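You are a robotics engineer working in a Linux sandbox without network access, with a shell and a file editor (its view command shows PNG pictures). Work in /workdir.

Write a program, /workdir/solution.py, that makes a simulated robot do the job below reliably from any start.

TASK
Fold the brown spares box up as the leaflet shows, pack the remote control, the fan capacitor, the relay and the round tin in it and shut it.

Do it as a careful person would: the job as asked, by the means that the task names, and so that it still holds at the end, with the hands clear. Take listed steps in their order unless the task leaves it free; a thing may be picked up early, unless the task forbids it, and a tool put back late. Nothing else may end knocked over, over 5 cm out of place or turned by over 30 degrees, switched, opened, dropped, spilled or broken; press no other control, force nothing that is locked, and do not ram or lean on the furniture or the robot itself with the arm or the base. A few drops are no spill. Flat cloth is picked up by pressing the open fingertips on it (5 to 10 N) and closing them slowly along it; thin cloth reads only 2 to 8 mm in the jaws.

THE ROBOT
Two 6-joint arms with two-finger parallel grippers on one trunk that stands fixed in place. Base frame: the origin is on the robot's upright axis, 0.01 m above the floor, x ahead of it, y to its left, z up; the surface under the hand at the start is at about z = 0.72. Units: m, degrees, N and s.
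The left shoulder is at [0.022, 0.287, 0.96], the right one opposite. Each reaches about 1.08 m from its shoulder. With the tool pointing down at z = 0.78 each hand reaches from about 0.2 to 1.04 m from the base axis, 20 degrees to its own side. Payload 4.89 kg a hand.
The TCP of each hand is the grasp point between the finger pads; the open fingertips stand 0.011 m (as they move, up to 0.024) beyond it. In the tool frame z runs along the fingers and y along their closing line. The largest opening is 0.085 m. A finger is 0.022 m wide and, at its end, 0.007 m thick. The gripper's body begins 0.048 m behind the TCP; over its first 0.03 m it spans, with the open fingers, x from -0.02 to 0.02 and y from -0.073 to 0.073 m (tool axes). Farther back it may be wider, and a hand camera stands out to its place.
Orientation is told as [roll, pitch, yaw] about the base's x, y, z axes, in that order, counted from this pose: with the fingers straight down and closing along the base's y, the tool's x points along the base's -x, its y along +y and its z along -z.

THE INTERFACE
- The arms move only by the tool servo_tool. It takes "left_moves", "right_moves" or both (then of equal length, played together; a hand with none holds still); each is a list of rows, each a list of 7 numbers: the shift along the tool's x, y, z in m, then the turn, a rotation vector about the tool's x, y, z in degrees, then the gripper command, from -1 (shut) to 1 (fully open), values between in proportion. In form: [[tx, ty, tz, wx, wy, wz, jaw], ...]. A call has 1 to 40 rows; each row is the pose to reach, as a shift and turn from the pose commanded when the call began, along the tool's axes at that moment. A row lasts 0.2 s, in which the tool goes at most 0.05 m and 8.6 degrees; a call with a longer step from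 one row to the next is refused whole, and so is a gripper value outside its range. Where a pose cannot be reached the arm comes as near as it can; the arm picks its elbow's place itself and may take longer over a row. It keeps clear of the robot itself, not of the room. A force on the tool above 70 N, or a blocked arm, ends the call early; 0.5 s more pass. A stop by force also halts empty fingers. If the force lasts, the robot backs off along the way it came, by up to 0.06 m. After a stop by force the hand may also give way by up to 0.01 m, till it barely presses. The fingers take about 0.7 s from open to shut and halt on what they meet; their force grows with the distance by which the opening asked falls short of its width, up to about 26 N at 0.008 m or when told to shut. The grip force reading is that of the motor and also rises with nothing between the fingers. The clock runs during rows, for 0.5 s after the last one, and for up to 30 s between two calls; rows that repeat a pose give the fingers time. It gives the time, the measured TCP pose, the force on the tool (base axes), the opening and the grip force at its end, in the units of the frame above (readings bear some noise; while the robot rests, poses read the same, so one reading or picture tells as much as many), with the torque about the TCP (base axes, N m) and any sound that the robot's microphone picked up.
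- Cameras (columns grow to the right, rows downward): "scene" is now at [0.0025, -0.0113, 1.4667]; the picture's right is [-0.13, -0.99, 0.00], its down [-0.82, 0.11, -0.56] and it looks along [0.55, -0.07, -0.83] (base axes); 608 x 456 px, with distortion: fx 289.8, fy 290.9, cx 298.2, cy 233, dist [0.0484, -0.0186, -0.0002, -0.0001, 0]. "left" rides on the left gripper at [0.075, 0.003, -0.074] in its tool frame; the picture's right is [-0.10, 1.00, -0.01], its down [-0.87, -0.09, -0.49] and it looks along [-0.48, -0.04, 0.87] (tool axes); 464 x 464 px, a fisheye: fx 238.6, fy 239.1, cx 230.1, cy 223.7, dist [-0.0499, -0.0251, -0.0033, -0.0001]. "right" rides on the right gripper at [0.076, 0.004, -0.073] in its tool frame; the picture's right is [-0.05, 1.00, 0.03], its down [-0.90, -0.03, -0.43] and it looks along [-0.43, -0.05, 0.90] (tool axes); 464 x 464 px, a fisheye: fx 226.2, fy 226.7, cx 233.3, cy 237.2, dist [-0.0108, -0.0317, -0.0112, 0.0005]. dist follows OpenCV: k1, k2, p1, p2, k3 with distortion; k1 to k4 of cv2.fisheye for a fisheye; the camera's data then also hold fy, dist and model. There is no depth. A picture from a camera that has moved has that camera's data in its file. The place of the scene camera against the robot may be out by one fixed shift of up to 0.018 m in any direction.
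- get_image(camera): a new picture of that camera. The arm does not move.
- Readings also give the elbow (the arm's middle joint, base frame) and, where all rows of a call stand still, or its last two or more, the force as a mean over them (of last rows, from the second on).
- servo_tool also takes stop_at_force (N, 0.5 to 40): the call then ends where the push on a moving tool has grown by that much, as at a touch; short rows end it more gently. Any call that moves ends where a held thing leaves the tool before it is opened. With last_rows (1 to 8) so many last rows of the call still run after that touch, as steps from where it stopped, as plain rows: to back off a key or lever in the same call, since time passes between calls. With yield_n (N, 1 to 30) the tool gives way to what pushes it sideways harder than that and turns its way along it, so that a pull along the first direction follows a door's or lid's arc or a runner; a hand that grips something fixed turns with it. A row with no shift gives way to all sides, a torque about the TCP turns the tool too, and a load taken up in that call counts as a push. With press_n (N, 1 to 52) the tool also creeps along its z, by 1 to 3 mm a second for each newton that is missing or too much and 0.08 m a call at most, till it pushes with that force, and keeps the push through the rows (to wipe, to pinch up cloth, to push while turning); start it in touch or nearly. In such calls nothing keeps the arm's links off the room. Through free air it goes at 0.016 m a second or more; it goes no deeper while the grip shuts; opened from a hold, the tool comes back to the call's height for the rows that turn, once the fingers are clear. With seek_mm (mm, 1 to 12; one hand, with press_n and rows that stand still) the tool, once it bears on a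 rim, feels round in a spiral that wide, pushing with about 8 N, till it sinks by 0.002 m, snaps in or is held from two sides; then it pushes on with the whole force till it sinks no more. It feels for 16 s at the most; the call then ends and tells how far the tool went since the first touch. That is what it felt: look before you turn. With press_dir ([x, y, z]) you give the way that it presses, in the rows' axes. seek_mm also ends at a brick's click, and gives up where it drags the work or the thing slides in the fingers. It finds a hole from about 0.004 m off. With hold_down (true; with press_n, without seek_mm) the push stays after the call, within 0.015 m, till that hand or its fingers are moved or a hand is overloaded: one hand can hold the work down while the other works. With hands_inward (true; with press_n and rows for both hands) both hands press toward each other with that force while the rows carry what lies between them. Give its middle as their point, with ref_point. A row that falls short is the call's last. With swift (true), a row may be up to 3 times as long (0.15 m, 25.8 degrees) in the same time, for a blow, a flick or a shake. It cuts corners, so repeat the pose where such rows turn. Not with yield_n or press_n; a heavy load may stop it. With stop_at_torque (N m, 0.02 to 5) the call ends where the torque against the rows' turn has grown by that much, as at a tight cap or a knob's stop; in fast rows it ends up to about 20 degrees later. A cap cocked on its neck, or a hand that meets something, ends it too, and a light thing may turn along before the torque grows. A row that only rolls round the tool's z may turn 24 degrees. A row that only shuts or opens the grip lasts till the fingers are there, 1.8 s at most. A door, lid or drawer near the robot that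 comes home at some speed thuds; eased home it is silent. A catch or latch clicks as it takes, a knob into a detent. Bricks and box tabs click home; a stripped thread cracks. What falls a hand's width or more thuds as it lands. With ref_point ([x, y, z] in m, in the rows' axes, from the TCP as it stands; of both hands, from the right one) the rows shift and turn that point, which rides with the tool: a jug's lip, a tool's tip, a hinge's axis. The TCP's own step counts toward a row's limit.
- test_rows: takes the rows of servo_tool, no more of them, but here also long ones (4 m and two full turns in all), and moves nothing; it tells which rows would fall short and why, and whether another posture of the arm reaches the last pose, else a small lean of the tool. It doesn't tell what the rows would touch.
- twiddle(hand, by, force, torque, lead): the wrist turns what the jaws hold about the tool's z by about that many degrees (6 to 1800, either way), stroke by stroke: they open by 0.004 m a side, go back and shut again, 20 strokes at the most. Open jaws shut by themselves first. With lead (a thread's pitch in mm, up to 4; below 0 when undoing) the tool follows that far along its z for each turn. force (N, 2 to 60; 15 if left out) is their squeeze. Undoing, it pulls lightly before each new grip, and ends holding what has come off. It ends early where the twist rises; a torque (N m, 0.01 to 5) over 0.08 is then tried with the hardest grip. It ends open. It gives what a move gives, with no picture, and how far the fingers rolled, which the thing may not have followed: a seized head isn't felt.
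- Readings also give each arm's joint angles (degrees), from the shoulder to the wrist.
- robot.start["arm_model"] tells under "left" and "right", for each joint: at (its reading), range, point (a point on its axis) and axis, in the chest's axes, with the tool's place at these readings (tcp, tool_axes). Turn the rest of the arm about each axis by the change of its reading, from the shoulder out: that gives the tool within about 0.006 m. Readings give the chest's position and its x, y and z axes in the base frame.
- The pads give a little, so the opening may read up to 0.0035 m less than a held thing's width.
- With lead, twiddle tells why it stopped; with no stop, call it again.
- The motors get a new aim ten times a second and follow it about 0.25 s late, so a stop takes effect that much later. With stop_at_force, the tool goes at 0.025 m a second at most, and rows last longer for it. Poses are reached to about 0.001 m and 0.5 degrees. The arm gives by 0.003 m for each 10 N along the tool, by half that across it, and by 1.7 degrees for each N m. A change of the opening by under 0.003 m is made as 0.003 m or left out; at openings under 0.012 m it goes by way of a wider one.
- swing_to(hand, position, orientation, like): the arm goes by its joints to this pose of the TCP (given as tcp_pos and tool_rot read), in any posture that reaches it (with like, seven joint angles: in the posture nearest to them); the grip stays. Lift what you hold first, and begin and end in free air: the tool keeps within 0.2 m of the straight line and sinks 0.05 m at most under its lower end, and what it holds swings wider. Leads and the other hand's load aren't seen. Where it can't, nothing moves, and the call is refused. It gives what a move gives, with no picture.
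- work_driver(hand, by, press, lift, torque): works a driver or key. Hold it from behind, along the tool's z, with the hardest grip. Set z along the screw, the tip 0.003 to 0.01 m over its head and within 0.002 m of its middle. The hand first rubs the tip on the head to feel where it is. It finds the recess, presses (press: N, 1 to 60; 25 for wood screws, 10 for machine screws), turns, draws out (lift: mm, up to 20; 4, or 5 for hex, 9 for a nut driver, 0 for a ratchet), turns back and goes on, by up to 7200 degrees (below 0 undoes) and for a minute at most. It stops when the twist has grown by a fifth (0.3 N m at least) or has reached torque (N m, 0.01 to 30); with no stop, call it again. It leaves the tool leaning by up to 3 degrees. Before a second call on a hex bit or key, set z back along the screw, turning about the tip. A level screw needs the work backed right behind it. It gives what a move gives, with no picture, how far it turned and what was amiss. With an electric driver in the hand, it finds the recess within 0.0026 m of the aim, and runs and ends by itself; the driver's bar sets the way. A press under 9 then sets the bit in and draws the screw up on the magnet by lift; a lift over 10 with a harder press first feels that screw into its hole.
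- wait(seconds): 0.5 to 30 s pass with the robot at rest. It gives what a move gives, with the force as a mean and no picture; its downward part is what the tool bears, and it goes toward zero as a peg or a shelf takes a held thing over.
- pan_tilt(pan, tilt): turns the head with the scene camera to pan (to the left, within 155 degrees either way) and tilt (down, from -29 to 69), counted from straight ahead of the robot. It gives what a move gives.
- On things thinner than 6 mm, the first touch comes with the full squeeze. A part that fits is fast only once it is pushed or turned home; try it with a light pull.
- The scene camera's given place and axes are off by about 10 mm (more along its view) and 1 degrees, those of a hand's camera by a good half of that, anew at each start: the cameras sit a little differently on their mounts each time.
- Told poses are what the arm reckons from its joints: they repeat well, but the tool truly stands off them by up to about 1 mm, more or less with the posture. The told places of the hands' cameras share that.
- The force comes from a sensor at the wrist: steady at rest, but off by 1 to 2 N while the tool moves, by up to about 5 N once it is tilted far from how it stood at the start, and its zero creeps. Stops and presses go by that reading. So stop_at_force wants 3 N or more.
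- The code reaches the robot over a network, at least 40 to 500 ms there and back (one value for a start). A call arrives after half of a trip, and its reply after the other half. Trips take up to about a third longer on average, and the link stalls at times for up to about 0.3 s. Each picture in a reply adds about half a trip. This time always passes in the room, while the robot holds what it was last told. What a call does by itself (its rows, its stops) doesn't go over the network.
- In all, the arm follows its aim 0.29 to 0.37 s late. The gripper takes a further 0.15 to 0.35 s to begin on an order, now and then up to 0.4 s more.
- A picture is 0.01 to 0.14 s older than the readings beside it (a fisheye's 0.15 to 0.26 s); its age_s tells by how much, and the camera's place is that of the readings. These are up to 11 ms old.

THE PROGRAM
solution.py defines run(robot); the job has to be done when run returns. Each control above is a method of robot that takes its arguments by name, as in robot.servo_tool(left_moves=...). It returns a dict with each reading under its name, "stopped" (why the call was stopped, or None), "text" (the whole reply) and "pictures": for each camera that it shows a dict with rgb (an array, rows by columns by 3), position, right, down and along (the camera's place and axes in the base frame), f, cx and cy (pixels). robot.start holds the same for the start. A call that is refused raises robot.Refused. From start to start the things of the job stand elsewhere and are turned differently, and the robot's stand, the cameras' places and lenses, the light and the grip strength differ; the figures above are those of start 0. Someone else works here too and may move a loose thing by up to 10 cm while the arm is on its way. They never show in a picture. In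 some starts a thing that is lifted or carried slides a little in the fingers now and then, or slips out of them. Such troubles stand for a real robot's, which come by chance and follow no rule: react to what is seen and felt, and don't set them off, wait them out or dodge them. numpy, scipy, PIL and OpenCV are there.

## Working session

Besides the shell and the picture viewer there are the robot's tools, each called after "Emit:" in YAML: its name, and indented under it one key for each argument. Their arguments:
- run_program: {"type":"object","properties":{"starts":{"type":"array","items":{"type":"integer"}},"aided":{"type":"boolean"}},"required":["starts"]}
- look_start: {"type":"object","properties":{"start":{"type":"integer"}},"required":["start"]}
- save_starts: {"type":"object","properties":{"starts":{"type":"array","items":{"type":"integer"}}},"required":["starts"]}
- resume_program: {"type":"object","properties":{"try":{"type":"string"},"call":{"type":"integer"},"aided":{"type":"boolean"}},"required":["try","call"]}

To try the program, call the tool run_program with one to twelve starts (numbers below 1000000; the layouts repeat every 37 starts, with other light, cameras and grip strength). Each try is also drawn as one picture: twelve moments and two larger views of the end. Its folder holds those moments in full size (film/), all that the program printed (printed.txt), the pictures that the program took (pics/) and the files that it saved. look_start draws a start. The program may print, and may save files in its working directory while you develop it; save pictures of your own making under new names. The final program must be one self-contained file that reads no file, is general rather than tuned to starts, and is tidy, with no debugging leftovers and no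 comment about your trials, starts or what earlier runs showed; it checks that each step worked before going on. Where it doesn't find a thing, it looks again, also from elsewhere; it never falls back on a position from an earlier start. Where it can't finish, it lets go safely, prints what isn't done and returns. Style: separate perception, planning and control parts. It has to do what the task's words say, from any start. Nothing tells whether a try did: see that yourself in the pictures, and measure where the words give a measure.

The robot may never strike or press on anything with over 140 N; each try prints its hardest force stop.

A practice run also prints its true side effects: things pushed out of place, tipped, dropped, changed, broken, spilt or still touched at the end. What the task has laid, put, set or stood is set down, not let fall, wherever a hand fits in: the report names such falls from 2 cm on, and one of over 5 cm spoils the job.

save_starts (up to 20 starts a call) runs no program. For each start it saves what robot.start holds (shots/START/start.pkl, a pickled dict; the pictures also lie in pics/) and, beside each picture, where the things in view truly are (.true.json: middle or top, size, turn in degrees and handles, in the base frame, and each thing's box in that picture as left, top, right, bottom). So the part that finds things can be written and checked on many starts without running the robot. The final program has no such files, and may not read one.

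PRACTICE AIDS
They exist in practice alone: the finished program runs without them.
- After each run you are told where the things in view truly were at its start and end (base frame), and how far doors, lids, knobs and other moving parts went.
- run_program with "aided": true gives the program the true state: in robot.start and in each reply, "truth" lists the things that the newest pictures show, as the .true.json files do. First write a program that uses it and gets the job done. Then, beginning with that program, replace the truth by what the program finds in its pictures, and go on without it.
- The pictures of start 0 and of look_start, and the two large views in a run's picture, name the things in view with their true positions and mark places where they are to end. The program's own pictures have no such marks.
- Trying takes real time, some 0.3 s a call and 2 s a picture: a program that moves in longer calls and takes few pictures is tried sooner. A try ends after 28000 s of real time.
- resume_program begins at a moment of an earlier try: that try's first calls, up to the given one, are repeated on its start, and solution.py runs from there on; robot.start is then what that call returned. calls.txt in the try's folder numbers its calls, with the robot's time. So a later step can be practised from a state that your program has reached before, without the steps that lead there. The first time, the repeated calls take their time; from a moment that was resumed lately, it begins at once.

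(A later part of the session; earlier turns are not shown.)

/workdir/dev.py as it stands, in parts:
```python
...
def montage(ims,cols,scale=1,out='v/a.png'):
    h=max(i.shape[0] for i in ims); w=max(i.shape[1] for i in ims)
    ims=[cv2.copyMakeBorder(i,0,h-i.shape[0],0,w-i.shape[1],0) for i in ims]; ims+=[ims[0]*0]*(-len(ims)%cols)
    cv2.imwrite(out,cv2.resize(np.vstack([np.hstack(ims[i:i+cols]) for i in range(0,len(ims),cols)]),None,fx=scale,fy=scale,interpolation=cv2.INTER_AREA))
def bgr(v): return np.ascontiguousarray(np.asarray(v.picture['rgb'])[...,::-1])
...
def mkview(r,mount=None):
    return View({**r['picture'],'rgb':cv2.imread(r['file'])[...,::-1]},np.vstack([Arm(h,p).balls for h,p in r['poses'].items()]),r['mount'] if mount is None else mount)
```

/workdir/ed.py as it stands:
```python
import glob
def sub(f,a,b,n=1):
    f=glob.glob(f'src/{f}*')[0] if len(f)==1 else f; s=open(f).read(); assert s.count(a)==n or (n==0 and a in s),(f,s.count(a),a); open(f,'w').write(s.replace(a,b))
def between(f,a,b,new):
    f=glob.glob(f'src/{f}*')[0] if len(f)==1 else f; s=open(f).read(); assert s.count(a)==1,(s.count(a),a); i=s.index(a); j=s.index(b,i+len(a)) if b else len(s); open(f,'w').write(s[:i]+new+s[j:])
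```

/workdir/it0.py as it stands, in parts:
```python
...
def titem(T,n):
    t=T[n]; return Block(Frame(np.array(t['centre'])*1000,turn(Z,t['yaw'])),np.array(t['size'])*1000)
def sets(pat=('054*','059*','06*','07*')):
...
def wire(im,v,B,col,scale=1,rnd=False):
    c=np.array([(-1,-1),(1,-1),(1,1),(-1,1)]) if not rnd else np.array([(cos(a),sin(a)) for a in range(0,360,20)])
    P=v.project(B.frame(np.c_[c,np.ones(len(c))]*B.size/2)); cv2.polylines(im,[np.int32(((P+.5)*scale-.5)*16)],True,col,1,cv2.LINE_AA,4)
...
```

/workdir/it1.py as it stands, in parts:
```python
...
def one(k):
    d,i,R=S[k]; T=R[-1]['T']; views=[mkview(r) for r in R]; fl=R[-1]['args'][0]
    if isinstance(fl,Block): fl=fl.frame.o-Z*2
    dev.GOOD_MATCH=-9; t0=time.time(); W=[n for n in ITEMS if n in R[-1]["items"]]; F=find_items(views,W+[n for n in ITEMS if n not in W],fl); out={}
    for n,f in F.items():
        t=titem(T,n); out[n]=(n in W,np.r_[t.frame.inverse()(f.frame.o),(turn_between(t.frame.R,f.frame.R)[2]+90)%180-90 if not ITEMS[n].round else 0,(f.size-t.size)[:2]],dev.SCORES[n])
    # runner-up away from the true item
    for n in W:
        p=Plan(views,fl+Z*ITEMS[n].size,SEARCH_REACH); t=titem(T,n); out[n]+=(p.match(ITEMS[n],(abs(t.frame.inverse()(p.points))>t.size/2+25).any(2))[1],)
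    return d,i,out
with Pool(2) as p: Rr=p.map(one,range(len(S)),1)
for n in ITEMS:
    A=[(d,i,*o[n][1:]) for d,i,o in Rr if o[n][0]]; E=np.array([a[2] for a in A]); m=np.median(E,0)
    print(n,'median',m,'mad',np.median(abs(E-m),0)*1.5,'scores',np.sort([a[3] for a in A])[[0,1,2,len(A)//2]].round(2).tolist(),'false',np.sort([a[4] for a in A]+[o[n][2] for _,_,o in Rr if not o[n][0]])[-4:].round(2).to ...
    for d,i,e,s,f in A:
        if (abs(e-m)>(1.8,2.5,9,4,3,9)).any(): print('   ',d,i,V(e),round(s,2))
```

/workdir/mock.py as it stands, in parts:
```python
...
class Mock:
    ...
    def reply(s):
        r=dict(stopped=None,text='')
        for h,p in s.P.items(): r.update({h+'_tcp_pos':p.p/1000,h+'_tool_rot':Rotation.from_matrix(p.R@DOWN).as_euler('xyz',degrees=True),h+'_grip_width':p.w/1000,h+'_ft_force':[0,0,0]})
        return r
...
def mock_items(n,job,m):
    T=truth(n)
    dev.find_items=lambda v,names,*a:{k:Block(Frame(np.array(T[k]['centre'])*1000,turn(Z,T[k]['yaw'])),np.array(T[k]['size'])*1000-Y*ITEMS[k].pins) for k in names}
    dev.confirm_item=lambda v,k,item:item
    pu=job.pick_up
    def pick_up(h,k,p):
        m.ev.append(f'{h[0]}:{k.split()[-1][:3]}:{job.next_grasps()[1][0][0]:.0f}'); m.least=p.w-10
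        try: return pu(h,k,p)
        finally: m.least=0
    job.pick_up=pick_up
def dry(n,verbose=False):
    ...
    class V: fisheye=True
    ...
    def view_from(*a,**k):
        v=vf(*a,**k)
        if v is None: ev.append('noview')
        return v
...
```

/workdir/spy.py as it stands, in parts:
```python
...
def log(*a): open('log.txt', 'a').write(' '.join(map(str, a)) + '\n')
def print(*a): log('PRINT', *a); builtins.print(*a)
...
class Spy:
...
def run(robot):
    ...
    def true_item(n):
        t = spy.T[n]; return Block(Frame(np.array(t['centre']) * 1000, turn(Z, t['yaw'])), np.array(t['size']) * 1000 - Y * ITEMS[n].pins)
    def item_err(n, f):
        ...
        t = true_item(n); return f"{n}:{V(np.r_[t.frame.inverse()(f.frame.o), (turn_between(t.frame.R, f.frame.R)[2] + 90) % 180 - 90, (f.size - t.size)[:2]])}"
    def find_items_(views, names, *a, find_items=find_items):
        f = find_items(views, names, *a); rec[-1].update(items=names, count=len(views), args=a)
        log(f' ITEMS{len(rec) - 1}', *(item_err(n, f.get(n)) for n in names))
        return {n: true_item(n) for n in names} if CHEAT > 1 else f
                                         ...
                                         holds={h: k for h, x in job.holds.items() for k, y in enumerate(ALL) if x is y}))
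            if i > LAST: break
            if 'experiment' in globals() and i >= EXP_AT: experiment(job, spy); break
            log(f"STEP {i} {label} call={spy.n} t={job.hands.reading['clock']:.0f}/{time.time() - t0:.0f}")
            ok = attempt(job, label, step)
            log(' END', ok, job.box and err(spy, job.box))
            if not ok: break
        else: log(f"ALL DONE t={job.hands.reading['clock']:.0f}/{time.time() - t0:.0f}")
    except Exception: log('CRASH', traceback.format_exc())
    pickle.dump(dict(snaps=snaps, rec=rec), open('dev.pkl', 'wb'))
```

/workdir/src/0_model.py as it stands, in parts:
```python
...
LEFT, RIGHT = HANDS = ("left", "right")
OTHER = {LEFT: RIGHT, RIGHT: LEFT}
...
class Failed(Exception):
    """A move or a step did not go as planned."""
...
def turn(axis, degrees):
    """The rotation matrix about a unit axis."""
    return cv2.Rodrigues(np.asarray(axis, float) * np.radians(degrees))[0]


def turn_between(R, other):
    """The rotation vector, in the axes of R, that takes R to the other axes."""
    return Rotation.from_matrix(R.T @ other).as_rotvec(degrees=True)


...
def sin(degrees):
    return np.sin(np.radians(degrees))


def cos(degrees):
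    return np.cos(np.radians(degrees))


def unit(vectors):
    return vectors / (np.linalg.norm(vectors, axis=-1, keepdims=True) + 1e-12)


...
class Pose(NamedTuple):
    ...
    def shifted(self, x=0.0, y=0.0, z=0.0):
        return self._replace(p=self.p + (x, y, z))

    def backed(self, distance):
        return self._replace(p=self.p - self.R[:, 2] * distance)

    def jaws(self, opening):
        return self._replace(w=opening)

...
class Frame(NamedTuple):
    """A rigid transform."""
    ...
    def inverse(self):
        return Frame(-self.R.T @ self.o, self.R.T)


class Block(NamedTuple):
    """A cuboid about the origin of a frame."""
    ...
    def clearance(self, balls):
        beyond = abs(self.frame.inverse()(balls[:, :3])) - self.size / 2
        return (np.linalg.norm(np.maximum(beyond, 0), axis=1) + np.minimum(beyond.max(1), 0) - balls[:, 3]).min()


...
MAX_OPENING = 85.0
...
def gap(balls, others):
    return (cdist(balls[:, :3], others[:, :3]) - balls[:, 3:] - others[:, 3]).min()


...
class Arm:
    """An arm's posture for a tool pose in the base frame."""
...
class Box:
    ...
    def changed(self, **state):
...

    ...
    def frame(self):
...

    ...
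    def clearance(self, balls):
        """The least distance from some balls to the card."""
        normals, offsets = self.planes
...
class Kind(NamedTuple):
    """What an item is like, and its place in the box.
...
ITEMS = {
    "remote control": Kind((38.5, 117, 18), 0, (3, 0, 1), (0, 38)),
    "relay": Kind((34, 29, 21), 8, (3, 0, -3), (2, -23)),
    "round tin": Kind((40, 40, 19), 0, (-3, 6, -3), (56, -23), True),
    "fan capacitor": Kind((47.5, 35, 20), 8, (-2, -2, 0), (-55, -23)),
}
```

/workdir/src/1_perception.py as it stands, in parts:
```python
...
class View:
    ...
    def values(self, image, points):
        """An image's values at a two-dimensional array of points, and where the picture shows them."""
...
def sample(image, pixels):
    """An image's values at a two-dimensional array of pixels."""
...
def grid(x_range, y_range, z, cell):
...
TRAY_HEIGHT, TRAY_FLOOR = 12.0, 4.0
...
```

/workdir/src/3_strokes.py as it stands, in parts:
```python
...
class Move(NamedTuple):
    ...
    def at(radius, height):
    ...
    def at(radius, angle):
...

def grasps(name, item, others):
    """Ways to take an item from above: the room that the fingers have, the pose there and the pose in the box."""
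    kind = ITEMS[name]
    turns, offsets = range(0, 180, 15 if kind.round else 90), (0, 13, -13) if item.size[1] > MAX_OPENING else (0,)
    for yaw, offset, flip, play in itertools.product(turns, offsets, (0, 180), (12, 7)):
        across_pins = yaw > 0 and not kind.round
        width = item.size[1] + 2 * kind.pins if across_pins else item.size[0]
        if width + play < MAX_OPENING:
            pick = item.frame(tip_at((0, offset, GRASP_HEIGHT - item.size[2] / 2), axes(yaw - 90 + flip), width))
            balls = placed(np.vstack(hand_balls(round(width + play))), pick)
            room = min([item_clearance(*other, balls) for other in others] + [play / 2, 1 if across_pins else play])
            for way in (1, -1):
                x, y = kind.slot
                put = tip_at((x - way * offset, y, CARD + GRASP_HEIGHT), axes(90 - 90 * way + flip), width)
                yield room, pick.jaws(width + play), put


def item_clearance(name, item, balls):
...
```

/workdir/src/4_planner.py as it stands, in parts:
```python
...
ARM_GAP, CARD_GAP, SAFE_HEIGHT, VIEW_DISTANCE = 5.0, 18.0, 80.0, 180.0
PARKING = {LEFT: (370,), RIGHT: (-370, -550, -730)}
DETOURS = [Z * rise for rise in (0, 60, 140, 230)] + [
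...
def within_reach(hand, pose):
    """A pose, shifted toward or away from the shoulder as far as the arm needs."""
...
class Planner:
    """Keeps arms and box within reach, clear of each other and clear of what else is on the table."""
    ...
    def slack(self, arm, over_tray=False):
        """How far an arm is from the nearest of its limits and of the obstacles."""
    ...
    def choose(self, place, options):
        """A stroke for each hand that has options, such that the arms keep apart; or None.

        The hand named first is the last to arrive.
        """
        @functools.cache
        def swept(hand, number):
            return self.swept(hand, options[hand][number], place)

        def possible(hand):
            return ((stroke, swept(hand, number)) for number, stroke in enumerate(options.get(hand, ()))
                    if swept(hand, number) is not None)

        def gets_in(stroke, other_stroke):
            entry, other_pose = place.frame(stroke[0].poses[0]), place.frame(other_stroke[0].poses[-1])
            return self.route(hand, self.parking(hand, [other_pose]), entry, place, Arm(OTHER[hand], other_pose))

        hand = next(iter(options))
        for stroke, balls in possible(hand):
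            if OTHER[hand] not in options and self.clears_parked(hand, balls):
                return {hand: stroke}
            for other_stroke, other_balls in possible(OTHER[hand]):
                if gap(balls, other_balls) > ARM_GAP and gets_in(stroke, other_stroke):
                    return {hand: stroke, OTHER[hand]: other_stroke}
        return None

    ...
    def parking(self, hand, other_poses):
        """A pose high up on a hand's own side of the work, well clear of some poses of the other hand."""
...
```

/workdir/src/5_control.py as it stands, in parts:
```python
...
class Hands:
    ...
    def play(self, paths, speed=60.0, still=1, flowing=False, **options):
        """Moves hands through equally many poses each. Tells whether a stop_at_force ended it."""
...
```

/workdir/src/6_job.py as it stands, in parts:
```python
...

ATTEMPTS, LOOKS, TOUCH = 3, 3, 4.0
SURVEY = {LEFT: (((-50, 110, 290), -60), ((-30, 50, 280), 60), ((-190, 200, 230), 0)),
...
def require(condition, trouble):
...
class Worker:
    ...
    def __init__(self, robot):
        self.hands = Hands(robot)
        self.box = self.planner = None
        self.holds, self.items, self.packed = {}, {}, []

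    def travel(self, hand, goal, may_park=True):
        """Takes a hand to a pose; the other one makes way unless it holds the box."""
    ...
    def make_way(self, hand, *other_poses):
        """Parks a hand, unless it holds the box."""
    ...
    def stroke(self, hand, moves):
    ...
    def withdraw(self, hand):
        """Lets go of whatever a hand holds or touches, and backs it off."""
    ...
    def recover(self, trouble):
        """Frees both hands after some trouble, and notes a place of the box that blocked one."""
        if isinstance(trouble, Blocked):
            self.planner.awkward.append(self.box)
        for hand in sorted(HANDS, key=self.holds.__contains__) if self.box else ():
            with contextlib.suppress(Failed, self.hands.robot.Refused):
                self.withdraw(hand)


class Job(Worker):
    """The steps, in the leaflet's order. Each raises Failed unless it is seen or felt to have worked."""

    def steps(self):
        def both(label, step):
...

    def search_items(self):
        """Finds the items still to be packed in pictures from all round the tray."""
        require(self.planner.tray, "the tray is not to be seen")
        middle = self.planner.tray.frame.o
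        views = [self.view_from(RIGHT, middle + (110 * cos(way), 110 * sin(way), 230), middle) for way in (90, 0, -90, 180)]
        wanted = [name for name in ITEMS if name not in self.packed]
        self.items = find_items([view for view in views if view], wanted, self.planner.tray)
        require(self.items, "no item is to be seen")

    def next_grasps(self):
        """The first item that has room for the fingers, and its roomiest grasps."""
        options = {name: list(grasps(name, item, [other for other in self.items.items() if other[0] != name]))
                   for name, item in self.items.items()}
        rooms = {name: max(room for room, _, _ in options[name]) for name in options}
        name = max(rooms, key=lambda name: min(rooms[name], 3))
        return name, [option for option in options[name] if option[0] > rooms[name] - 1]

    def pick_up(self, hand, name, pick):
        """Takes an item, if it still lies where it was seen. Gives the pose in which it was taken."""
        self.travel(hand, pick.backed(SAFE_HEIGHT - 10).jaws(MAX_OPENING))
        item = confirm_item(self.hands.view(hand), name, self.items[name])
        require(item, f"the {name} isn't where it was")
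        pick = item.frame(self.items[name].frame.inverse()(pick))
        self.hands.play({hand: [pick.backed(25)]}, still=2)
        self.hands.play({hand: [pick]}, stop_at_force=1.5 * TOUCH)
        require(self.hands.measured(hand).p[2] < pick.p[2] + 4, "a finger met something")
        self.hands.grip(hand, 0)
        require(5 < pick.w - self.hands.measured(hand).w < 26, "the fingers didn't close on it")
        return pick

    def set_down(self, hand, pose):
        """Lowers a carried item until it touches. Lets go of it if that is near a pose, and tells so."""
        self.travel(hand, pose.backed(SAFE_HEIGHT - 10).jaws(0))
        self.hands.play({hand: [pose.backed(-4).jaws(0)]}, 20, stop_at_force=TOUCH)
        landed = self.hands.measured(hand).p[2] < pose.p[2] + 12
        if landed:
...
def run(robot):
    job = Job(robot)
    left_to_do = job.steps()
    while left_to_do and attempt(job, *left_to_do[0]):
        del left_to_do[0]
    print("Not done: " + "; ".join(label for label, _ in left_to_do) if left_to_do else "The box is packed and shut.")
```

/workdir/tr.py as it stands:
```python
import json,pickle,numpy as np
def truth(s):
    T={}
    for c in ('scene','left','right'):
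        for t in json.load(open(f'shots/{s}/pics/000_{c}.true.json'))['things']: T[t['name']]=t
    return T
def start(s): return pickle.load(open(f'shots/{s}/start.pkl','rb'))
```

```bash
cd /workdir && cat > src/2_items.py <<'E'


CELL, SEARCH_REACH, LABEL_SHARE = 1.5, 210.0, 0.9
GOOD_MATCH, GOOD_EDGES = 1.0, 0.45


def top_outline(kind, yaw, scale):
    """Points round an item's top, and round the label of a round one, and the normals there; as complex numbers."""
    if kind.round:
        normals = np.exp(2j * np.pi * np.arange(80) / 80)
        points = normals * kind.size[0] / 2 * np.tile([1, LABEL_SHARE], 40)
    else:
        normals = np.repeat([1, 1j, -1, -1j], 20)
        square = normals * (1 + 1j * np.tile(np.linspace(-0.92, 0.92, 20), 4)) / 2
        points = square.real * kind.size[0] + 1j * square.imag * kind.size[1]
    spin = np.exp(1j * np.radians(yaw))
    return points * spin * scale, normals * spin


class Plan:
    """Pictures laid onto the level of an item's top round a point: their colours against the usual, and their edges."""

    def __init__(self, views, kind, middle, reach):
        self.kind, self.points = kind, middle + grid((-reach, reach), (-reach, reach), 0, CELL)
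        colours, edges, count = [], 0.0, 0
        for view in views:
            shades, seen = view.values(np.log(view.rgb + 15), self.points)
            slopes = np.gradient(shades, CELL, axis=1) + 1j * np.gradient(shades, CELL, axis=0)
            edges = edges + seen * (slopes ** 2).sum(2) / ((abs(slopes) ** 2).sum(2) + 0.06 ** 2)
            colours.append(np.where(seen[..., None], shades - np.median(shades[seen], 0), np.inf))
            count = count + seen
        edges = edges / np.maximum(count, len(views) * 0.7)
        self.edges = np.float32(np.dstack([edges.real, edges.imag]))
        darker = np.maximum(count - 1, 0)[None, ..., None] // 2
        self.colours = np.nan_to_num(np.take_along_axis(np.sort(colours, 0), darker, 0)[0], posinf=0)

    def likeness(self):
        """How well the colour round each point suits the item, and how much print there is."""
        def mean(image):
            return cv2.blur(image, (17, 17))

        tint = cv2.morphologyEx(np.tanh(self.colours @ self.kind.colour), cv2.MORPH_CLOSE, np.ones((7, 7)))
        unaligned = mean(np.linalg.norm(self.edges, axis=2)) - np.linalg.norm(mean(self.edges), axis=2)
        return mean(tint) / 2 + unaligned

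    def edge_fits(self, yaw, scale):
        """How well the item's outline follows the edges round each point, up to 1."""
        points, normals = top_outline(self.kind, yaw, scale)
        kernel = np.zeros((91, 91), complex)
        np.add.at(kernel, tuple(np.int32(np.round([points.imag / CELL, points.real / CELL])) + 45), normals ** 2)
        parts = kernel.real / len(points), kernel.imag / len(points)
        return sum(cv2.filter2D(self.edges[..., i], -1, part) for i, part in enumerate(parts))

    def misfit(self, values):
        x, y, yaw, scale = values
        points, normals = top_outline(self.kind, yaw, scale)
        pixels = (np.c_[points.real + x, points.imag + y] - self.points[0, 0, :2]) / CELL
        return (scale - 1) ** 2 - (sample(self.edges, pixels[None])[0] @ (1, -1j) * normals ** 2).real.mean()

    def match(self, bonus, yaws):
        """The score and the block of the item's best match with the edges, given a bonus for each point."""
        matches = []
        for yaw, scale in itertools.product([0] if self.kind.round else yaws, (0.92, 0.98, 1.04)):
            _, score, _, cell = cv2.minMaxLoc(self.edge_fits(yaw, scale) + bonus)
            matches.append((score, *self.points[cell[::-1]], yaw, scale))
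        score, x, y, top, yaw, scale = max(matches)
        simplex = (x, y, yaw, scale) + np.diag([1, 1, 2, 0.03], -1)[:, :4]
        x, y, yaw, scale = minimize(self.misfit, simplex[0], method="Nelder-Mead",
                                    options={"initial_simplex": simplex, "xatol": 0.02}).x
        size = np.multiply(self.kind.size, scale)
        return score, Block(Frame(np.array([x, y, top - size[2] / 2]), turn(Z, 0 if self.kind.round else yaw)), size)


def find_items(views, floor):
    """The blocks of the items that lie round a point of a level floor."""
    plans = {name: Plan(views, kind, floor + Z * kind.size, SEARCH_REACH) for name, kind in ITEMS.items()}
    items, taken = {}, False
    while plans:
        matches = {name: plan.match(plan.likeness() - 9 * taken, range(0, 180, 3)) for name, plan in plans.items()}
        name, (score, item) = max(matches.items(), key=lambda match: match[1][0])
        if score < GOOD_MATCH:
            break
        items[name] = item
        taken |= (abs(item.frame.inverse()(plans.pop(name).points)) < item.size / 2 + 10).all(2)
    return items


def confirm_item(view, name, item):
    """An item as a close picture shows it, or None where it doesn't lie as it did."""
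    plan = Plan([view], ITEMS[name], item.frame(Z * item.size / 2), 80)
    near = np.linalg.norm((plan.points - item.frame.o)[..., :2], axis=2) < 7
    score, found = plan.match(near - 1.0, turn_between(np.eye(3), item.frame.R)[2] + np.arange(-6, 7, 3))
    return found if score > GOOD_EDGES else None
E
cat > it5.py <<'E'
from it0 import *
import dev
S,C=sets(sys.argv[1:] or ('054*','059*','06*','07*')); rng=np.random.default_rng(0); SC=[]; m=Plan.match
def mm(*a): r=m(*a); SC.append(r[0]); return r
Plan.match=mm; dev.GOOD_EDGES=0; O={n:[] for n in ITEMS}; ims=[]
for d,i,r in C:
    n,it=r['confirm']; t=titem(r['T'],n); t=Block(Frame(t.frame(-Y*ITEMS[n].pins/2),t.frame.R),t.size-Y*ITEMS[n].pins); v=mkview(r)
    def moved(k): return Block(Frame(t.frame.o+k*unit(np.r_[rng.normal(size=2),0]),t.frame.R),t.size)
    f=confirm_item(v,n,moved(3)); s=SC[-1]
    for k in (20,30,40,50,70): confirm_item(v,n,moved(k))
    O[n].append(np.r_[s,max(SC[-5:]),t.frame.inverse()(f.frame.o),turn_between(t.frame.R,f.frame.R)[2]*(not ITEMS[n].round),(f.size-t.size)[:2]])
    if s<.5: print(d,i,n,O[n][-1]); im=bgr(v); wire(im,v,f,(0,0,255),1,ITEMS[n].round); im[v.clear<.9]//=2; ims.append(im)
np.set_printoptions(precision=2)
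for n,o in O.items(): o=np.array(o); print(n,len(o),'\n',o.min(0),'\n',np.median(o,0),'\n',o.max(0))
if ims: montage(ims[:8],4,.7)
E
python3 it5.py
```

```text
059_start21 18 relay [ 0.4  0.6 -0.3 -1.3  1.1 -0.1 -0.1  0.2]
remote control 17 
 [ 0.6   0.2  -1.41 -2.2  -0.7  -0.37 -1.66 -4.66] 
 [ 0.84  0.37  0.42  0.28  0.02 -0.06 -0.8  -2.02] 
 [ 0.89  0.63  1.4   2.18  1.47  0.43 -0.24  0.77]
relay 21 
 [ 0.44  0.16 -0.79 -1.32 -1.03 -1.31 -0.81 -0.79] 
 [ 0.84  0.31  0.12  0.22  0.2  -0.11 -0.16 -0.4 ] 
 [0.86 0.59 2.73 1.91 1.8  1.54 1.12 1.39]
round tin 14 
 [ 0.72  0.09 -2.38 -2.63 -1.03  0.   -4.76 -4.76] 
 [ 0.77  0.17 -0.2  -0.67 -0.22  0.   -1.47 -1.47] 
 [0.85 0.37 2.3  1.99 0.61 0.   1.74 1.74]
fan capacitor 17 
 [ 0.61  0.2  -2.16 -1.54 -1.09 -1.04 -4.63 -3.04] 
 [ 0.72  0.29 -0.4  -0.16  0.14 -0.23 -2.23 -1.04] 
 [0.9  0.51 3.56 1.54 1.18 0.92 0.94 0.93]
```

```bash
cd /workdir && cat > e.py <<'E'
from ed import *
sub('0','''    "fan capacitor": Kind((47.5, 35, 20), 8, (-2, -2, 0), (-55, -23)),
''','')
sub('0','''(0, 38)),
''','''(0, 38)),
    "fan capacitor": Kind((47.5, 35, 20), 8, (-2, -2, 0), (-55, -23)),
''')
sub('2','1.0, 0.45','1.0, 0.42')
sub('3','def grasps(name, item, others):','def grasps(name, items, box):')
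sub('3','''    kind = ITEMS[name]
    turns,''','''    kind, item = ITEMS[name], items[name]
    turns,''')
sub('3','''            room = min([item_clearance(*other, balls) for other in others] + [play / 2, 1 if across_pins else play])
''','''            room = min(1 if across_pins else play / 2, box.clearance(balls),
                       *(item_clearance(other, items[other], balls) for other in items if other != name))
''')
between('6','    def search_items(self):','        self.hands.play({hand: [pick]}, stop_at','''    def search_items(self):
        """Finds the items still to be packed in pictures from all round the tray, and if need be round the box."""
        self.planner.tray or require(False, "the tray is not to be seen")
        for middle in (self.planner.tray.frame.o, self.box.frame.o):
            floor = np.array([*middle[:2], self.box["z"] + TRAY_FLOOR])
            eyes = [floor + (110 * cos(way), 110 * sin(way), 230) for way in (90, 0, -90, 180)]
            views = [view for view in (self.view_from(RIGHT, eye, floor) for eye in eyes) if view]
            found = find_items(views, floor) if views else {}
            self.items = {name: found[name] for name in ITEMS if name in found and name not in self.packed}
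            if self.items:
                return
        raise Failed("no item is to be seen")

    def next_grasps(self):
        """The first item that has room for the fingers, and its roomiest grasps."""
        options = {name: list(grasps(name, self.items, self.box)) for name in self.items}
        rooms = {name: max(room for room, _, _ in options[name]) for name in options}
        name = max(rooms, key=lambda name: min(rooms[name], 3))
        return name, [option for option in options[name] if option[0] > rooms[name] - 1]

    def close_look(self, hand, name, pick):
        """An item as it lies just before it is taken. One that was found twice at the same place needn't show again."""
        item, poses = self.items[name], [pick.backed(height).jaws(MAX_OPENING) for height in (30, SAFE_HEIGHT)]
        self.travel(hand, max(poses, key=lambda pose: self.box.clearance(Arm(hand, pose).balls) > 5))
        confirmed = confirm_item(self.hands.view(hand), name, item)
        if not confirmed and np.linalg.norm(item.frame.o - self.doubted) > 5:
            self.doubted = item.frame.o
            raise Failed(f"the {name} isn't where it was")
        return confirmed or item

    def pick_up(self, hand, name, pick):
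        """Takes an item. Gives the pose in which it was taken."""
        pick = self.close_look(hand, name, pick).frame(self.items[name].frame.inverse()(pick))
        self.hands.play({hand: [pick.shifted(z=self.hands.aim[hand].p[2] - pick.p[2])]}, still=2)
''')
sub('6','self.planner.tray or require(False, "the tray is not to be seen")','require(self.planner.tray, "the tray is not to be seen")')
sub('6','self.holds, self.items, self.packed = {}, {}, []','self.holds, self.items, self.packed, self.doubted = {}, {}, [], np.zeros(3)')
sub('6','''        del left_to_do[0]
''','''        del left_to_do[0]
    job.stand_clear()
''')
sub('6','''                self.withdraw(hand)
''','''                self.withdraw(hand)

    def stand_clear(self):
        for hand in HANDS if self.box else ():
            with contextlib.suppress(Failed, self.hands.robot.Refused):
                self.make_way(hand)
''')
sub('6','ATTEMPTS, LOOKS, TOUCH = 3, 3, 4.0','ATTEMPTS, LOOKS, TOUCH = 4, 3, 4.0')
E
python3 e.py; python3 - <<'E'
s=open('spy.py').read()
s=s.replace('''    def find_items_(views, names, *a, find_items=find_items):
        f = find_items(views, names, *a); rec''','''    def find_items_(views, *a, find_items=find_items):
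        names = [n for n in ITEMS if n not in job.packed]; f = find_items(views, *a); rec''')
s=s.replace("Block(Frame(np.array(t['centre']) * 1000, turn(Z, t['yaw'])), np","Block(Frame(np.array(t['centre']) * 1000 - turn(Z, t['yaw']) @ Y * ITEMS[n].pins / 2, turn(Z, t['yaw'])), np")
s=s.replace("    except Exception: log('CRASH'","        job.stand_clear()\n    except Exception: log('CRASH'")
open('spy.py','w').write(s)
s=open('mock.py').read()
s=s.replace("lambda v,names,*a:{k:","lambda v,*a:{k:").replace("for k in names}","for k in ITEMS}")
open('mock.py','w').write(s)
s=open('it1.py').read()
s=s.replace("find_items(views,W+[n for n in ITEMS if n not in W],fl)","find_items(views,fl)").replace("dev.GOOD_MATCH=-9; ","")
s=s[:s.index("    for n,f in F.items")]+'''    for n in W:
        t=titem(T,n); f=F.get(n); out[n]=np.r_[t.frame.inverse()(f.frame.o),(turn_between(t.frame.R,f.frame.R)[2]+90)%180-90 if not ITEMS[n].round else 0,(f.size-t.size)[:2]] if f else np.full(6,99)
    return d,i,out
with Pool(2) as p: Rr=p.map(one,range(len(S)),1)
for n in ITEMS:
    A=[(d,i,o[n]) for d,i,o in Rr if n in o]; E=np.array([a[2] for a in A]); m=np.median(E,0)
    print(n,'median',m,'min',E.min(0),'max',E.max(0))
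    for d,i,e in A:
        if (abs(e-m)>(3,3,9,4,4,9)).any(): print('   ',d,i,V(e))
'''
open('it1.py','w').write(s)
E
time python3 it1.py; (python3 mock.py > mock.out 2>&1 &) ; sleep 330; cat mock.out | cut -c1-260
```

```text
remote control median [ 0.2 -0.7  0.2 -0.1 -0.7 -1.5] min [-1.4 -3.6 -1.4 -0.5 -2.7 -7.6] max [ 2.8  1.   1.3  0.3 -0.3 -0.3]
fan capacitor median [-0.7 -4.3  0.3 -0.4 -2.9 -9.9] min [ -1.6  -5.9  -1.3  -1.2  -5.4 -11.1] max [ 1.7 -2.5  1.5  1.8 -0.2 -7.4]
relay median [-0.4 -4.2 -1.3  0.2  0.5 -7.9] min [-1.  -5.9 -2.7 -1.3 -0.4 -8.8] max [ 2.  -2.4 -0.2  0.9  1.5 -6.6]
round tin median [ 0.4  0.6 -0.2  0.   0.6  0.6] min [-1.6 -2.  -1.2  0.  -2.9 -2.9] max [2.1 3.  1.1 0.  1.7 1.7]
0: [6 retry fold isn't seen to have stayed retry fold isn't seen to have stayed FAIL fold isn't seen to have stayed 11s] T=593 calls=284 cpu=21
1: [2 slide(20,0,0)] [5 slide(0,0,-15)] [6 retry fold isn't seen to have stayed retry fold isn't seen to have stayed FAIL fold isn't seen to have stayed 10s] T=646 calls=314 cpu=23
2: [6 retry fold isn't seen to have stayed retry fold isn't seen to have stayed FAIL fold isn't seen to have stayed 10s] T=605 calls=291 cpu=19
3: [6 retry fold isn't seen to have stayed retry fold isn't seen to have stayed FAIL fold isn't seen to have stayed 11s] T=616 calls=291 cpu=20
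4: [1 slide(-20,0,0)] [3 slide(-20,0,-15)] [6 retry fold isn't seen to have stayed retry fold isn't seen to have stayed FAIL fold isn't seen to have stayed 13s] T=641 calls=301 cpu=22
5: [6 retry fold isn't seen to have stayed retry fold isn't seen to have stayed FAIL fold isn't seen to have stayed 12s] T=585 calls=283 cpu=21
6: [6 retry fold isn't seen to have stayed retry fold isn't seen to have stayed FAIL fold isn't seen to have stayed 11s] T=588 calls=283 cpu=20
8: [5 slide(0,0,-15)] [6 retry fold isn't seen to have stayed retry fold isn't seen to have stayed FAIL fold isn't seen to have stayed 10s] T=630 calls=303 cpu=21
9: [5 slide(0,0,15)] [6 retry fold isn't seen to have stayed retry fold isn't seen to have stayed FAIL fold isn't seen to have stayed 9s] T=592 calls=292 cpu=19
10: [6 retry fold isn't seen to have stayed retry fold isn't seen to have stayed FAIL fold isn't seen to have stayed 11s] T=594 calls=284 cpu=20
real	2m38.994s
user	5m7.589s
sys	0m0.299s
```

```bash
cd /workdir && pkill -f mock.py; sed -i "s/r=dict(stopped=None,text='')/r=dict(stopped=None,text='heard: click')/" mock.py; timeout 570 python3 mock.py > mock.out 2>&1; cat mock.out | sed 's/\[1[3-6] r:...:[3-6]\] *//g' | cut -c1-260
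```

```text
0: [10 slide(0,0,45)] [11 slide(0,0,30)] T=866 calls=374 cpu=26
1: [2 slide(20,0,0)] [5 slide(0,0,-15)] [10 slide(0,0,0)] [13 l:con:6] [14 l:cap:6] [15 l:rel:6] [16 l:tin:6] [17 slide(0,0,15)] T=958 calls=416 cpu=29
2: [10 slide(0,0,45)] [16 l:tin:6] T=849 calls=365 cpu=26
3: [10 slide(0,0,60)] T=844 calls=361 cpu=30
4: [1 slide(-20,0,0)] [3 slide(-20,0,-15)] [10 slide(-20,-20,30)] [12 slide(-20,-20,15)] [13 l:con:6] [14 l:cap:6] [15 l:rel:6] [16 l:tin:6] [17 slide(-40,-20,15)] T=984 calls=417 cpu=29
5: [10 slide(0,0,60)] [16 l:tin:6] T=835 calls=359 cpu=36
6: [10 slide(0,0,45)] T=838 calls=359 cpu=34
8: [5 slide(0,0,-15)] [7 slide(0,0,15)] [10 slide(0,0,60)] T=844 calls=367 cpu=31
9: [5 slide(0,0,15)] [10 slide(0,0,60)] [11 slide(0,0,45)] [13 l:con:6] [15 l:rel:6] [16 l:tin:6] T=910 calls=396 cpu=29
10: [10 slide(0,0,45)] T=842 calls=359 cpu=35
7: [3 slide(0,0,-15)] [4 slide(0,0,0) gap-3] [5 slide(-0,-60,30)] [6 slide(20,-60,30) 384s] [13 l:con:6] [14 l:cap:5] [15 l:rel:6] [16 l:tin:6] T=984 calls=418 cpu=415
12: [1 slide(-20,0,0)] [10 slide(-20,-20,30)] [17 slide(-20,-20,15)] T=869 calls=385 cpu=32
13: [10 slide(0,0,60)] [13 l:con:6] [15 l:rel:6] [16 l:tin:6] [17 slide(0,0,45)] T=910 calls=391 cpu=27
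```

```bash
cd /workdir && (timeout 900 python3 mock.py 11 $(seq 14 36) > mock.out 2>&1 &); sleep 500; cat mock.out | sed 's/\[1[3-6] [rl]:...:[3-6]\] *//g' | cut -c1-260
```

```text
14: [7 slide(0,0,15)] [10 slide(0,0,60)] T=881 calls=379 cpu=35
15: [10 slide(0,0,60)] [14 r:rel:6 r:cap:6] [17 slide(0,0,30)] T=885 calls=378 cpu=34
16: [7 slide(0,0,15)] [10 slide(0,0,75)] T=843 calls=362 cpu=33
17: [10 slide(0,0,45)] T=840 calls=358 cpu=35
18: [2 slide(-0,20,-30) 14s] [3 slide(-0,20,-15)] [4 slide(-0,20,30) gap-3 23s] [5 slide(-0,20,15)] [7 slide(-0,20,0) 48s] [10 slide(0,0,0)] [12 slide(0,0,30)] [13 slide(0,0,15) l:con:6] [14 slide(60,-20,15) r:cap:6] [17 slide(40,-20,15)] T=1113 calls=493 cpu=
19: [11 slide(0,0,-15)] [17 slide(0,0,15)] T=823 calls=362 cpu=33
20: [10 slide(0,-20,0)] [17 slide(0,-20,15)] T=922 calls=391 cpu=30
21: [10 slide(0,0,45)] T=846 calls=361 cpu=31
```

```bash
cd /workdir && cat > t12.py <<'E'
from mock import *
import collections
rt=Planner.route; ch=Planner.choose; cnt=collections.Counter(); inside=[0]
def route(self,hand,start,goal,box,other):
    t=time.time(); r=rt(self,hand,start,goal,box,other)
    if inside[0] and not r:
        cnt['f']+=1; a=Arm(hand,goal)
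        if cnt['f']<12: print('noroute',hand,V(box.frame.o),round(box['yaw']),'goal',V(box.frame.inverse()(goal.tip)),'near',round(a.near_slack),'card',box.clearance(a.balls).round(),'gap',gap(a.balls,other.balls).round(),'FW',box['front_wall'],round(time.time()-t,1),flush=True)
        else: sys.exit()
    return r
def choose(*a):
    inside[0]=1
    try: return ch(*a)
    finally: inside[0]=0
Planner.route=route; Planner.choose=choose
dry(int(sys.argv[1]))
E
timeout 200 python3 t12.py 7;  timeout 200 python3 t12.py 11; cat mock.out | tail -n +9| sed 's/\[1[3-6] [rl]:...:[3-6]\] *//g' | cut -c1-260
```

```text
noroute left (444.4 527.8 734.2) 28 goal (65.0 -65.5 66.9) near 342 card 9.0 gap 25.0 FW 50 0.8
noroute left (444.4 527.8 734.2) 28 goal (65.0 -65.5 66.9) near 342 card 9.0 gap 25.0 FW 50 0.9
noroute left (444.4 527.8 734.2) 28 goal (65.0 -65.5 69.5) near 343 card 8.0 gap 26.0 FW 50 0.6
noroute left (444.4 527.8 734.2) 28 goal (78.0 -65.5 66.9) near 355 card 10.0 gap 38.0 FW 50 1.1
noroute left (444.4 527.8 734.2) 28 goal (78.0 -65.5 66.9) near 355 card 10.0 gap 38.0 FW 50 0.7
noroute left (444.4 527.8 734.2) 28 goal (78.0 -65.5 69.5) near 356 card 9.0 gap 34.0 FW 50 0.7
noroute left (444.4 527.8 734.2) 28 goal (65.0 -65.5 66.0) near 297 card 10.0 gap 10.0 FW 50 0.7
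noroute left (444.4 527.8 734.2) 28 goal (65.0 -65.5 66.0) near 297 card 10.0 gap 10.0 FW 50 0.6
noroute left (444.4 527.8 734.2) 28 goal (78.0 -65.5 66.0) near 309 card 10.0 gap 23.0 FW 50 0.8
noroute left (444.4 527.8 734.2) 28 goal (78.0 -65.5 66.0) near 309 card 10.0 gap 23.0 FW 50 0.9
noroute left (444.4 527.8 734.2) 28 goal (78.0 -65.5 67.9) near 310 card 9.0 gap 16.0 FW 50 0.6
noroute left (444.0 522.9 733.8) 15 goal (65.0 -65.5 66.9) near 335 card 9.0 gap 25.0 FW 50 0.6
noroute left (444.0 522.9 733.8) 15 goal (65.0 -65.5 66.9) near 335 card 9.0 gap 25.0 FW 50 0.8
noroute left (444.0 522.9 733.8) 15 goal (65.0 -65.5 69.5) near 335 card 8.0 gap 26.0 FW 50 0.5
noroute left (444.0 522.9 733.8) 15 goal (78.0 -65.5 66.9) near 348 card 10.0 gap 34.0 FW 50 0.6
noroute left (444.0 522.9 733.8) 15 goal (78.0 -65.5 66.9) near 348 card 10.0 gap 34.0 FW 50 0.7
noroute left (444.0 522.9 733.8) 15 goal (78.0 -65.5 69.5) near 348 card 9.0 gap 34.0 FW 50 0.9
noroute left (444.0 522.9 733.8) 15 goal (65.0 -65.5 66.0) near 288 card 10.0 gap 10.0 FW 50 0.8
noroute left (444.0 522.9 733.8) 15 goal (65.0 -65.5 66.0) near 288 card 10.0 gap 10.0 FW 50 0.8
noroute left (444.0 522.9 733.8) 15 goal (78.0 -65.5 66.0) near 301 card 10.0 gap 23.0 FW 50 0.9
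noroute left (444.0 522.9 733.8) 15 goal (78.0 -65.5 66.0) near 301 card 10.0 gap 23.0 FW 50 0.6
noroute left (444.0 522.9 733.8) 15 goal (78.0 -65.5 67.9) near 302 card 9.0 gap 16.0 FW 50 0.7
11: [2 slide(0,0,-30)] [4 slide(0,0,-15) gap-3] [5 slide(0,0,0)] [6 slide(0,-20,0) 474s] [17 slide(0,-20,15)] T=1039 calls=445 cpu=505
23: [10 slide(0,0,45)] T=843 calls=361 cpu=48
```

```bash
cd /workdir && pkill -f mock.py; cat > e.py <<'E'
from ed import *
sub('4','''            return self.route(hand, self.parking(hand, [other_pose]), entry, place, Arm(OTHER[hand], other_pose))''','''            return self.route(hand, self.parking(hand, [other_pose]), entry, place.changed(**stroke[0].folds),
                              Arm(OTHER[hand], other_pose))''')
E
python3 e.py; (timeout 200 python3 t12.py 7 | head -5 &  timeout 200 python3 t12.py 11 | head -5; wait)
```

```text
noroute left (444.4 527.8 734.2) 28 goal (65.0 -65.5 66.9) near 342 card 8.0 gap 25.0 FW 89.6 0.5
noroute left (444.4 527.8 734.2) 28 goal (65.0 -65.5 66.9) near 342 card 8.0 gap 25.0 FW 89.6 0.5
noroute left (444.4 527.8 734.2) 28 goal (65.0 -65.5 69.5) near 343 card 7.0 gap 26.0 FW 89.6 0.6
noroute left (444.4 527.8 734.2) 28 goal (78.0 -65.5 66.9) near 355 card 8.0 gap 38.0 FW 89.6 0.5
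noroute left (444.4 527.8 734.2) 28 goal (78.0 -65.5 66.9) near 355 card 8.0 gap 38.0 FW 89.6 0.5
noroute left (444.0 522.9 733.8) 15 goal (65.0 -65.5 66.9) near 335 card 8.0 gap 25.0 FW 89.6 0.4
noroute left (444.0 522.9 733.8) 15 goal (65.0 -65.5 66.9) near 335 card 8.0 gap 25.0 FW 89.6 0.4
noroute left (444.0 522.9 733.8) 15 goal (65.0 -65.5 69.5) near 335 card 7.0 gap 26.0 FW 89.6 0.4
noroute left (444.0 522.9 733.8) 15 goal (78.0 -65.5 66.9) near 348 card 8.0 gap 34.0 FW 89.6 0.4
noroute left (444.0 522.9 733.8) 15 goal (78.0 -65.5 66.9) near 348 card 8.0 gap 34.0 FW 89.6 0.5Traceback (most recent call last):
  File "/workdir/t12.py", line 16, in <module>
    dry(int(sys.argv[1]))
    ~~~^^^^^^^^^^^^^^^^^^
  File "/workdir/mock.py", line 79, in dry
    try: step(); fail=False; job.planner.awkward.clear(); break
         ~~~~^^
  File "<string>", line 1712, in lock_front_wall
  File "<string>", line 1582, in prepare
  File "/workdir/mock.py", line 41, in explain
    try: return stage(self,box,ways)
                ~~~~~^^^^^^^^^^^^^^^
  File "<string>", line 1243, in stage
  File "<string>", line 1243, in <genexpr>
  File "/workdir/t12.py", line 13, in choose
    try: return ch(*a)
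                ~~^^^^
  File "<string>", line 1214, in choose
  File "<string>", line 1206, in gets_in
  File "/workdir/t12.py", line 8, in route
    if cnt['f']<12: print('noroute',hand,V(box.frame.o),round(box['yaw']),'goal',V(box.frame.inverse()(goal.tip)),'near',round(a.near_slack),'card',box.clearance(a.balls).round(),'gap',gap(a.balls,other.balls).round(),'FW',box['front_wall'],round(time.time()-t,1),flush=True)
                    ~~~~~^^^^^^^^^^^^^^^^^^^^^^^^^^^^^^^^^^^^^^^^^^^^^^^^^^^^^^^^^^^^^^^^^^^^^^^^^^^^^^^^^^^^^^^^^^^^^^^^^^^^^^^^^^^^^^^^^^^^^^^^^^^^^^^^^^^^^^^^^^^^^^^^^^^^^^^^^^^^^^^^^^^^^^^^^^^^^^^^^^^^^^^^^^^^^^^^^^^^^^^^^^^^^^^^^^^^^^^^^^^^^^^^^^^^^^^^^^^^^^^^^^^^^^^^^^
BrokenPipeError: [Errno 32] Broken pipe
Exception ignored on flushing sys.stdout:
BrokenPipeError: [Errno 32] Broken pipe
Traceback (most recent call last):
  File "/workdir/t12.py", line 16, in <module>
    dry(int(sys.argv[1]))
    ~~~^^^^^^^^^^^^^^^^^^
  File "/workdir/mock.py", line 79, in dry
    try: step(); fail=False; job.planner.awkward.clear(); break
         ~~~~^^
  File "<string>", line 1712, in lock_front_wall
  File "<string>", line 1582, in prepare
  File "/workdir/mock.py", line 41, in explain
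    try: return stage(self,box,ways)
                ~~~~~^^^^^^^^^^^^^^^
  File "<string>", line 1243, in stage
  File "<string>", line 1243, in <genexpr>
  File "/workdir/t12.py", line 13, in choose
    try: return ch(*a)
                ~~^^^^
  File "<string>", line 1214, in choose
  File "<string>", line 1206, in gets_in
  File "/workdir/t12.py", line 8, in route
    if cnt['f']<12: print('noroute',hand,V(box.frame.o),round(box['yaw']),'goal',V(box.frame.inverse()(goal.tip)),'near',round(a.near_slack),'card',box.clearance(a.balls).round(),'gap',gap(a.balls,other.balls).round(),'FW',box['front_wall'],round(time.time()-t,1),flush=True)
                    ~~~~~^^^^^^^^^^^^^^^^^^^^^^^^^^^^^^^^^^^^^^^^^^^^^^^^^^^^^^^^^^^^^^^^^^^^^^^^^^^^^^^^^^^^^^^^^^^^^^^^^^^^^^^^^^^^^^^^^^^^^^^^^^^^^^^^^^^^^^^^^^^^^^^^^^^^^^^^^^^^^^^^^^^^^^^^^^^^^^^^^^^^^^^^^^^^^^^^^^^^^^^^^^^^^^^^^^^^^^^^^^^^^^^^^^^^^^^^^^^^^^^^^^^^^^^^^^
BrokenPipeError: [Errno 32] Broken pipe
Exception ignored on flushing sys.stdout:
BrokenPipeError: [Errno 32] Broken pipe
```

```bash
cd /workdir && python3 - <<'E'
s=open('t12.py').read()
s=s.replace("        else: sys.exit()","""        def D(p): a=Arm(hand,p); return f"{V(box.frame.inverse()(p.tip))} slack{self.slack(a,True):.0f} roll{a.roll:.0f} gap{gap(a.balls,other.balls):.0f} card{box.clearance(a.balls):.0f}"
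        print(' start',D(start)); [print(' ',D(goal.shifted(z=z))) for z in (0,13,70,150,240)]
        if cnt['f']>0: sys.exit()""")
open('t12.py','w').write(s)
E
(timeout 200 python3 t12.py 7 2>&1 | cut -c1-200 &  timeout 200 python3 t12.py 11 2>&1| cut -c1-200; wait)
```

```text
noroute left (444.4 527.8 734.2) 28 goal (65.0 -65.5 66.9) near 342 card 8.0 gap 25.0 FW 89.6 0.6
 start (145.7 412.4 265.8) slack98 roll-72 gap4 card118
  (65.0 -65.5 66.9) slack42 roll91 gap25 card8
  (65.0 -65.5 79.9) slack49 roll91 gap26 card21
  (65.0 -65.5 136.9) slack76 roll91 gap20 card77
  (65.0 -65.5 216.9) slack79 roll91 gap57 card157
  (65.0 -65.5 306.9) slack79 roll91 gap57 card190
noroute left (444.0 522.9 733.8) 15 goal (65.0 -65.5 66.9) near 335 card 8.0 gap 25.0 FW 89.6 0.5
 start (-80.0 370.0 265.8) slack90 roll-80 gap-20 card88
  (65.0 -65.5 66.9) slack85 roll85 gap25 card8
  (65.0 -65.5 79.9) slack85 roll85 gap26 card21
  (65.0 -65.5 136.9) slack85 roll85 gap20 card77
  (65.0 -65.5 216.9) slack85 roll85 gap45 card157
  (65.0 -65.5 306.9) slack85 roll85 gap47 card186
```

```bash
cd /workdir && python3 - <<'E'
from ed import *
sub('4','LEFT: (370,)','LEFT: (370, 200)')
E
(timeout 200 python3 t12.py 7 2>&1 | cut -c1-260 &  timeout 200 python3 t12.py 11 2>&1| cut -c1-260; wait);  timeout 200 python3 t12.py 18 2>&1 | cut -c1-260
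```

```text
noroute left (444.4 527.8 734.2) 28 goal (65.0 -65.5 66.9) near 342 card 8.0 gap 25.0 FW 89.6 0.7
 start (60.7 265.2 265.8) slack104 roll-66 gap4 card126
  (65.0 -65.5 66.9) slack42 roll91 gap25 card8
  (65.0 -65.5 79.9) slack49 roll91 gap26 card21
  (65.0 -65.5 136.9) slack76 roll91 gap20 card77
  (65.0 -65.5 216.9) slack79 roll91 gap57 card157
  (65.0 -65.5 306.9) slack79 roll91 gap57 card190
noroute left (444.0 522.9 733.8) 15 goal (65.0 -65.5 66.9) near 335 card 8.0 gap 25.0 FW 89.6 0.6
 start (-80.0 370.0 265.8) slack90 roll-80 gap-20 card88
  (65.0 -65.5 66.9) slack85 roll85 gap25 card8
  (65.0 -65.5 79.9) slack85 roll85 gap26 card21
  (65.0 -65.5 136.9) slack85 roll85 gap20 card77
  (65.0 -65.5 216.9) slack85 roll85 gap45 card157
  (65.0 -65.5 306.9) slack85 roll85 gap47 card186
noroute right (396.9 480.7 731.8) -4 goal (-136.0 -92.0 11.6) near 377 card 1.0 gap 6.0 FW 0.0 0.4
 start (-244.1 -524.7 265.8) slack108 roll62 gap236 card404
  (-136.0 -92.0 11.6) slack7 roll163 gap6 card1
  (-136.0 -92.0 24.6) slack7 roll163 gap-0 card8
  (-136.0 -92.0 81.6) slack7 roll163 gap-27 card29
  (-136.0 -92.0 161.6) slack7 roll163 gap-63 card103
  (-136.0 -92.0 251.6) slack7 roll163 gap-62 card192
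```

```bash
cd /workdir && python3 - <<'E'
from ed import *
sub('4','LEFT: (370, 200)','LEFT: (370,)')
between('4','''            return self.route(hand, self.parking(hand, [other_pose]), entry''','''        hand = next(iter(options))''','''            start, other_arm = self.parking(hand, [other_pose]), Arm(OTHER[hand], other_pose)
            if gap(Arm(hand, start).body, other_arm.body) < CARD_GAP:
                start = within_reach(hand, entry.shifted(z=3 * SAFE_HEIGHT))
            return self.route(hand, start, entry, place.changed(**stroke[0].folds), other_arm)

''')
E
(python3 mock.py 7 11 18 55 $(seq 22 36) > mock.out 2>&1 &); sleep 480; cat mock.out | sed 's/\[1[3-6] [rl]:...:[3-6]\] *//g' | cut -c1-330
```

```text
11: [2 slide(0,0,-30)] [4 slide(0,0,-15) gap-3] [5 slide(0,0,0)] [6 retry left hand has no free way slide(0,0,15) retry left hand has no free way slide(0,0,15) FAIL left hand has no free way gap-64 13s] T=482 calls=207 cpu=31
7: [3 slide(0,0,-15)] [4 slide(0,0,0) gap-3] [5 slide(-0,-60,30)] [7 retry left hand has no free way slide(-0,-40,30) retry box is not to be seen FAIL box is not to be seen gap-1 20s] T=561 calls=249 cpu=42
22: [4 slide(0,0,15) gap-2] [5 slide(0,0,30) slide(0,0,15)] [6 retry left hand has no free way slide(0,0,30) retry left hand has no free way slide(0,0,30) FAIL left hand has no free way gap-89 13s] T=442 calls=192 cpu=25
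23: [10 slide(0,0,45)] T=843 calls=361 cpu=29
18: [2 slide(-0,20,-30) 17s] [3 slide(-0,20,-15)] [4 slide(-0,20,30) gap-3 23s] [5 slide(-0,20,15)] [8 retry left hand has no free way slide(-0,20,0)] [10 slide(0,0,0)] [12 slide(0,0,30)] [13 slide(0,0,15) l:con:6] [14 slide(60,-20,15) r:cap:6] [17 slide(40,-20,15)] T=1153 calls=510 cpu=77
24: [10 slide(0,0,60)] [17 slide(0,0,45)] T=895 calls=381 cpu=26
25: [5 slide(0,0,-30)] [7 slide(0,0,0)] [10 slide(0,0,45)] T=864 calls=378 cpu=29
26: [17 slide(0,0,15)] T=829 calls=353 cpu=26
27: [10 slide(0,-20,15)] T=828 calls=359 cpu=33
28: [10 slide(0,0,60)] [17 slide(0,0,45)] T=899 calls=383 cpu=31
29: [5 slide(-20,0,-15)] [7 slide(-20,-20,0)] [10 slide(-20,-20,60)] T=861 calls=377 cpu=30
30: [10 slide(0,0,60)] [11 slide(0,0,45)] T=894 calls=383 cpu=29
31: [5 slide(0,0,-15) gap-5] [10 slide(0,0,45)] [14 r:rel:6 r:cap:6] T=842 calls=364 cpu=25
32: [10 slide(0,-20,15)] T=818 calls=357 cpu=27
33: [5 slide(0,0,30)] [10 slide(0,0,0)] [17 slide(0,0,15)] T=917 calls=395 cpu=26
34: [10 slide(0,0,45)] [17 slide(0,0,30)] T=881 calls=376 cpu=26
35: [5 slide(0,0,15) gap-5] [10 slide(0,0,45)] [11 slide(0,0,30)] [14 r:rel:6 r:cap:6] T=886 calls=385 cpu=25
36: [10 slide(0,0,45)] [11 slide(0,0,30)] T=915 calls=400 cpu=27
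multiprocessing.pool.RemoteTraceback: 
"""
Traceback (most recent call last):
  File "/workdir/mock.py", line 89, in f
    def f(n): dry(n)
              ~~~^^^
  File "/workdir/mock.py", line 59, in dry
    m=Mock(n); job=m.job=Job(m); b=tbox(n); sc=SC[n%37]
  File "/workdir/mock.py", line 8, in __init__
    r=start(n); s.P={h:rpose(r,h) for h in HANDS}; s.t=s.least=s.calls=0; s.worst={}; s.job=None; s.start=s.reply()
  File "/workdir/tr.py", line 7, in start
    def start(s): return pickle.load(open(f'shots/{s}/start.pkl','rb'))
                                     ~~~~^^^^^^^^^^^^^^^^^^^^^^^^^^^^^
FileNotFoundError: [Errno 2] No such file or directory: 'shots/55/start.pkl'
"""

The above exception was the direct cause of the following exception:

Traceback (most recent call last):
  File "/workdir/mock.py", line 90, in <module>
    with Pool(2) as p: p.map(f,L,1)
                       ~~~~~^^^^^^^
FileNotFoundError: [Errno 2] No such file or directory: 'shots/55/start.pkl'
```

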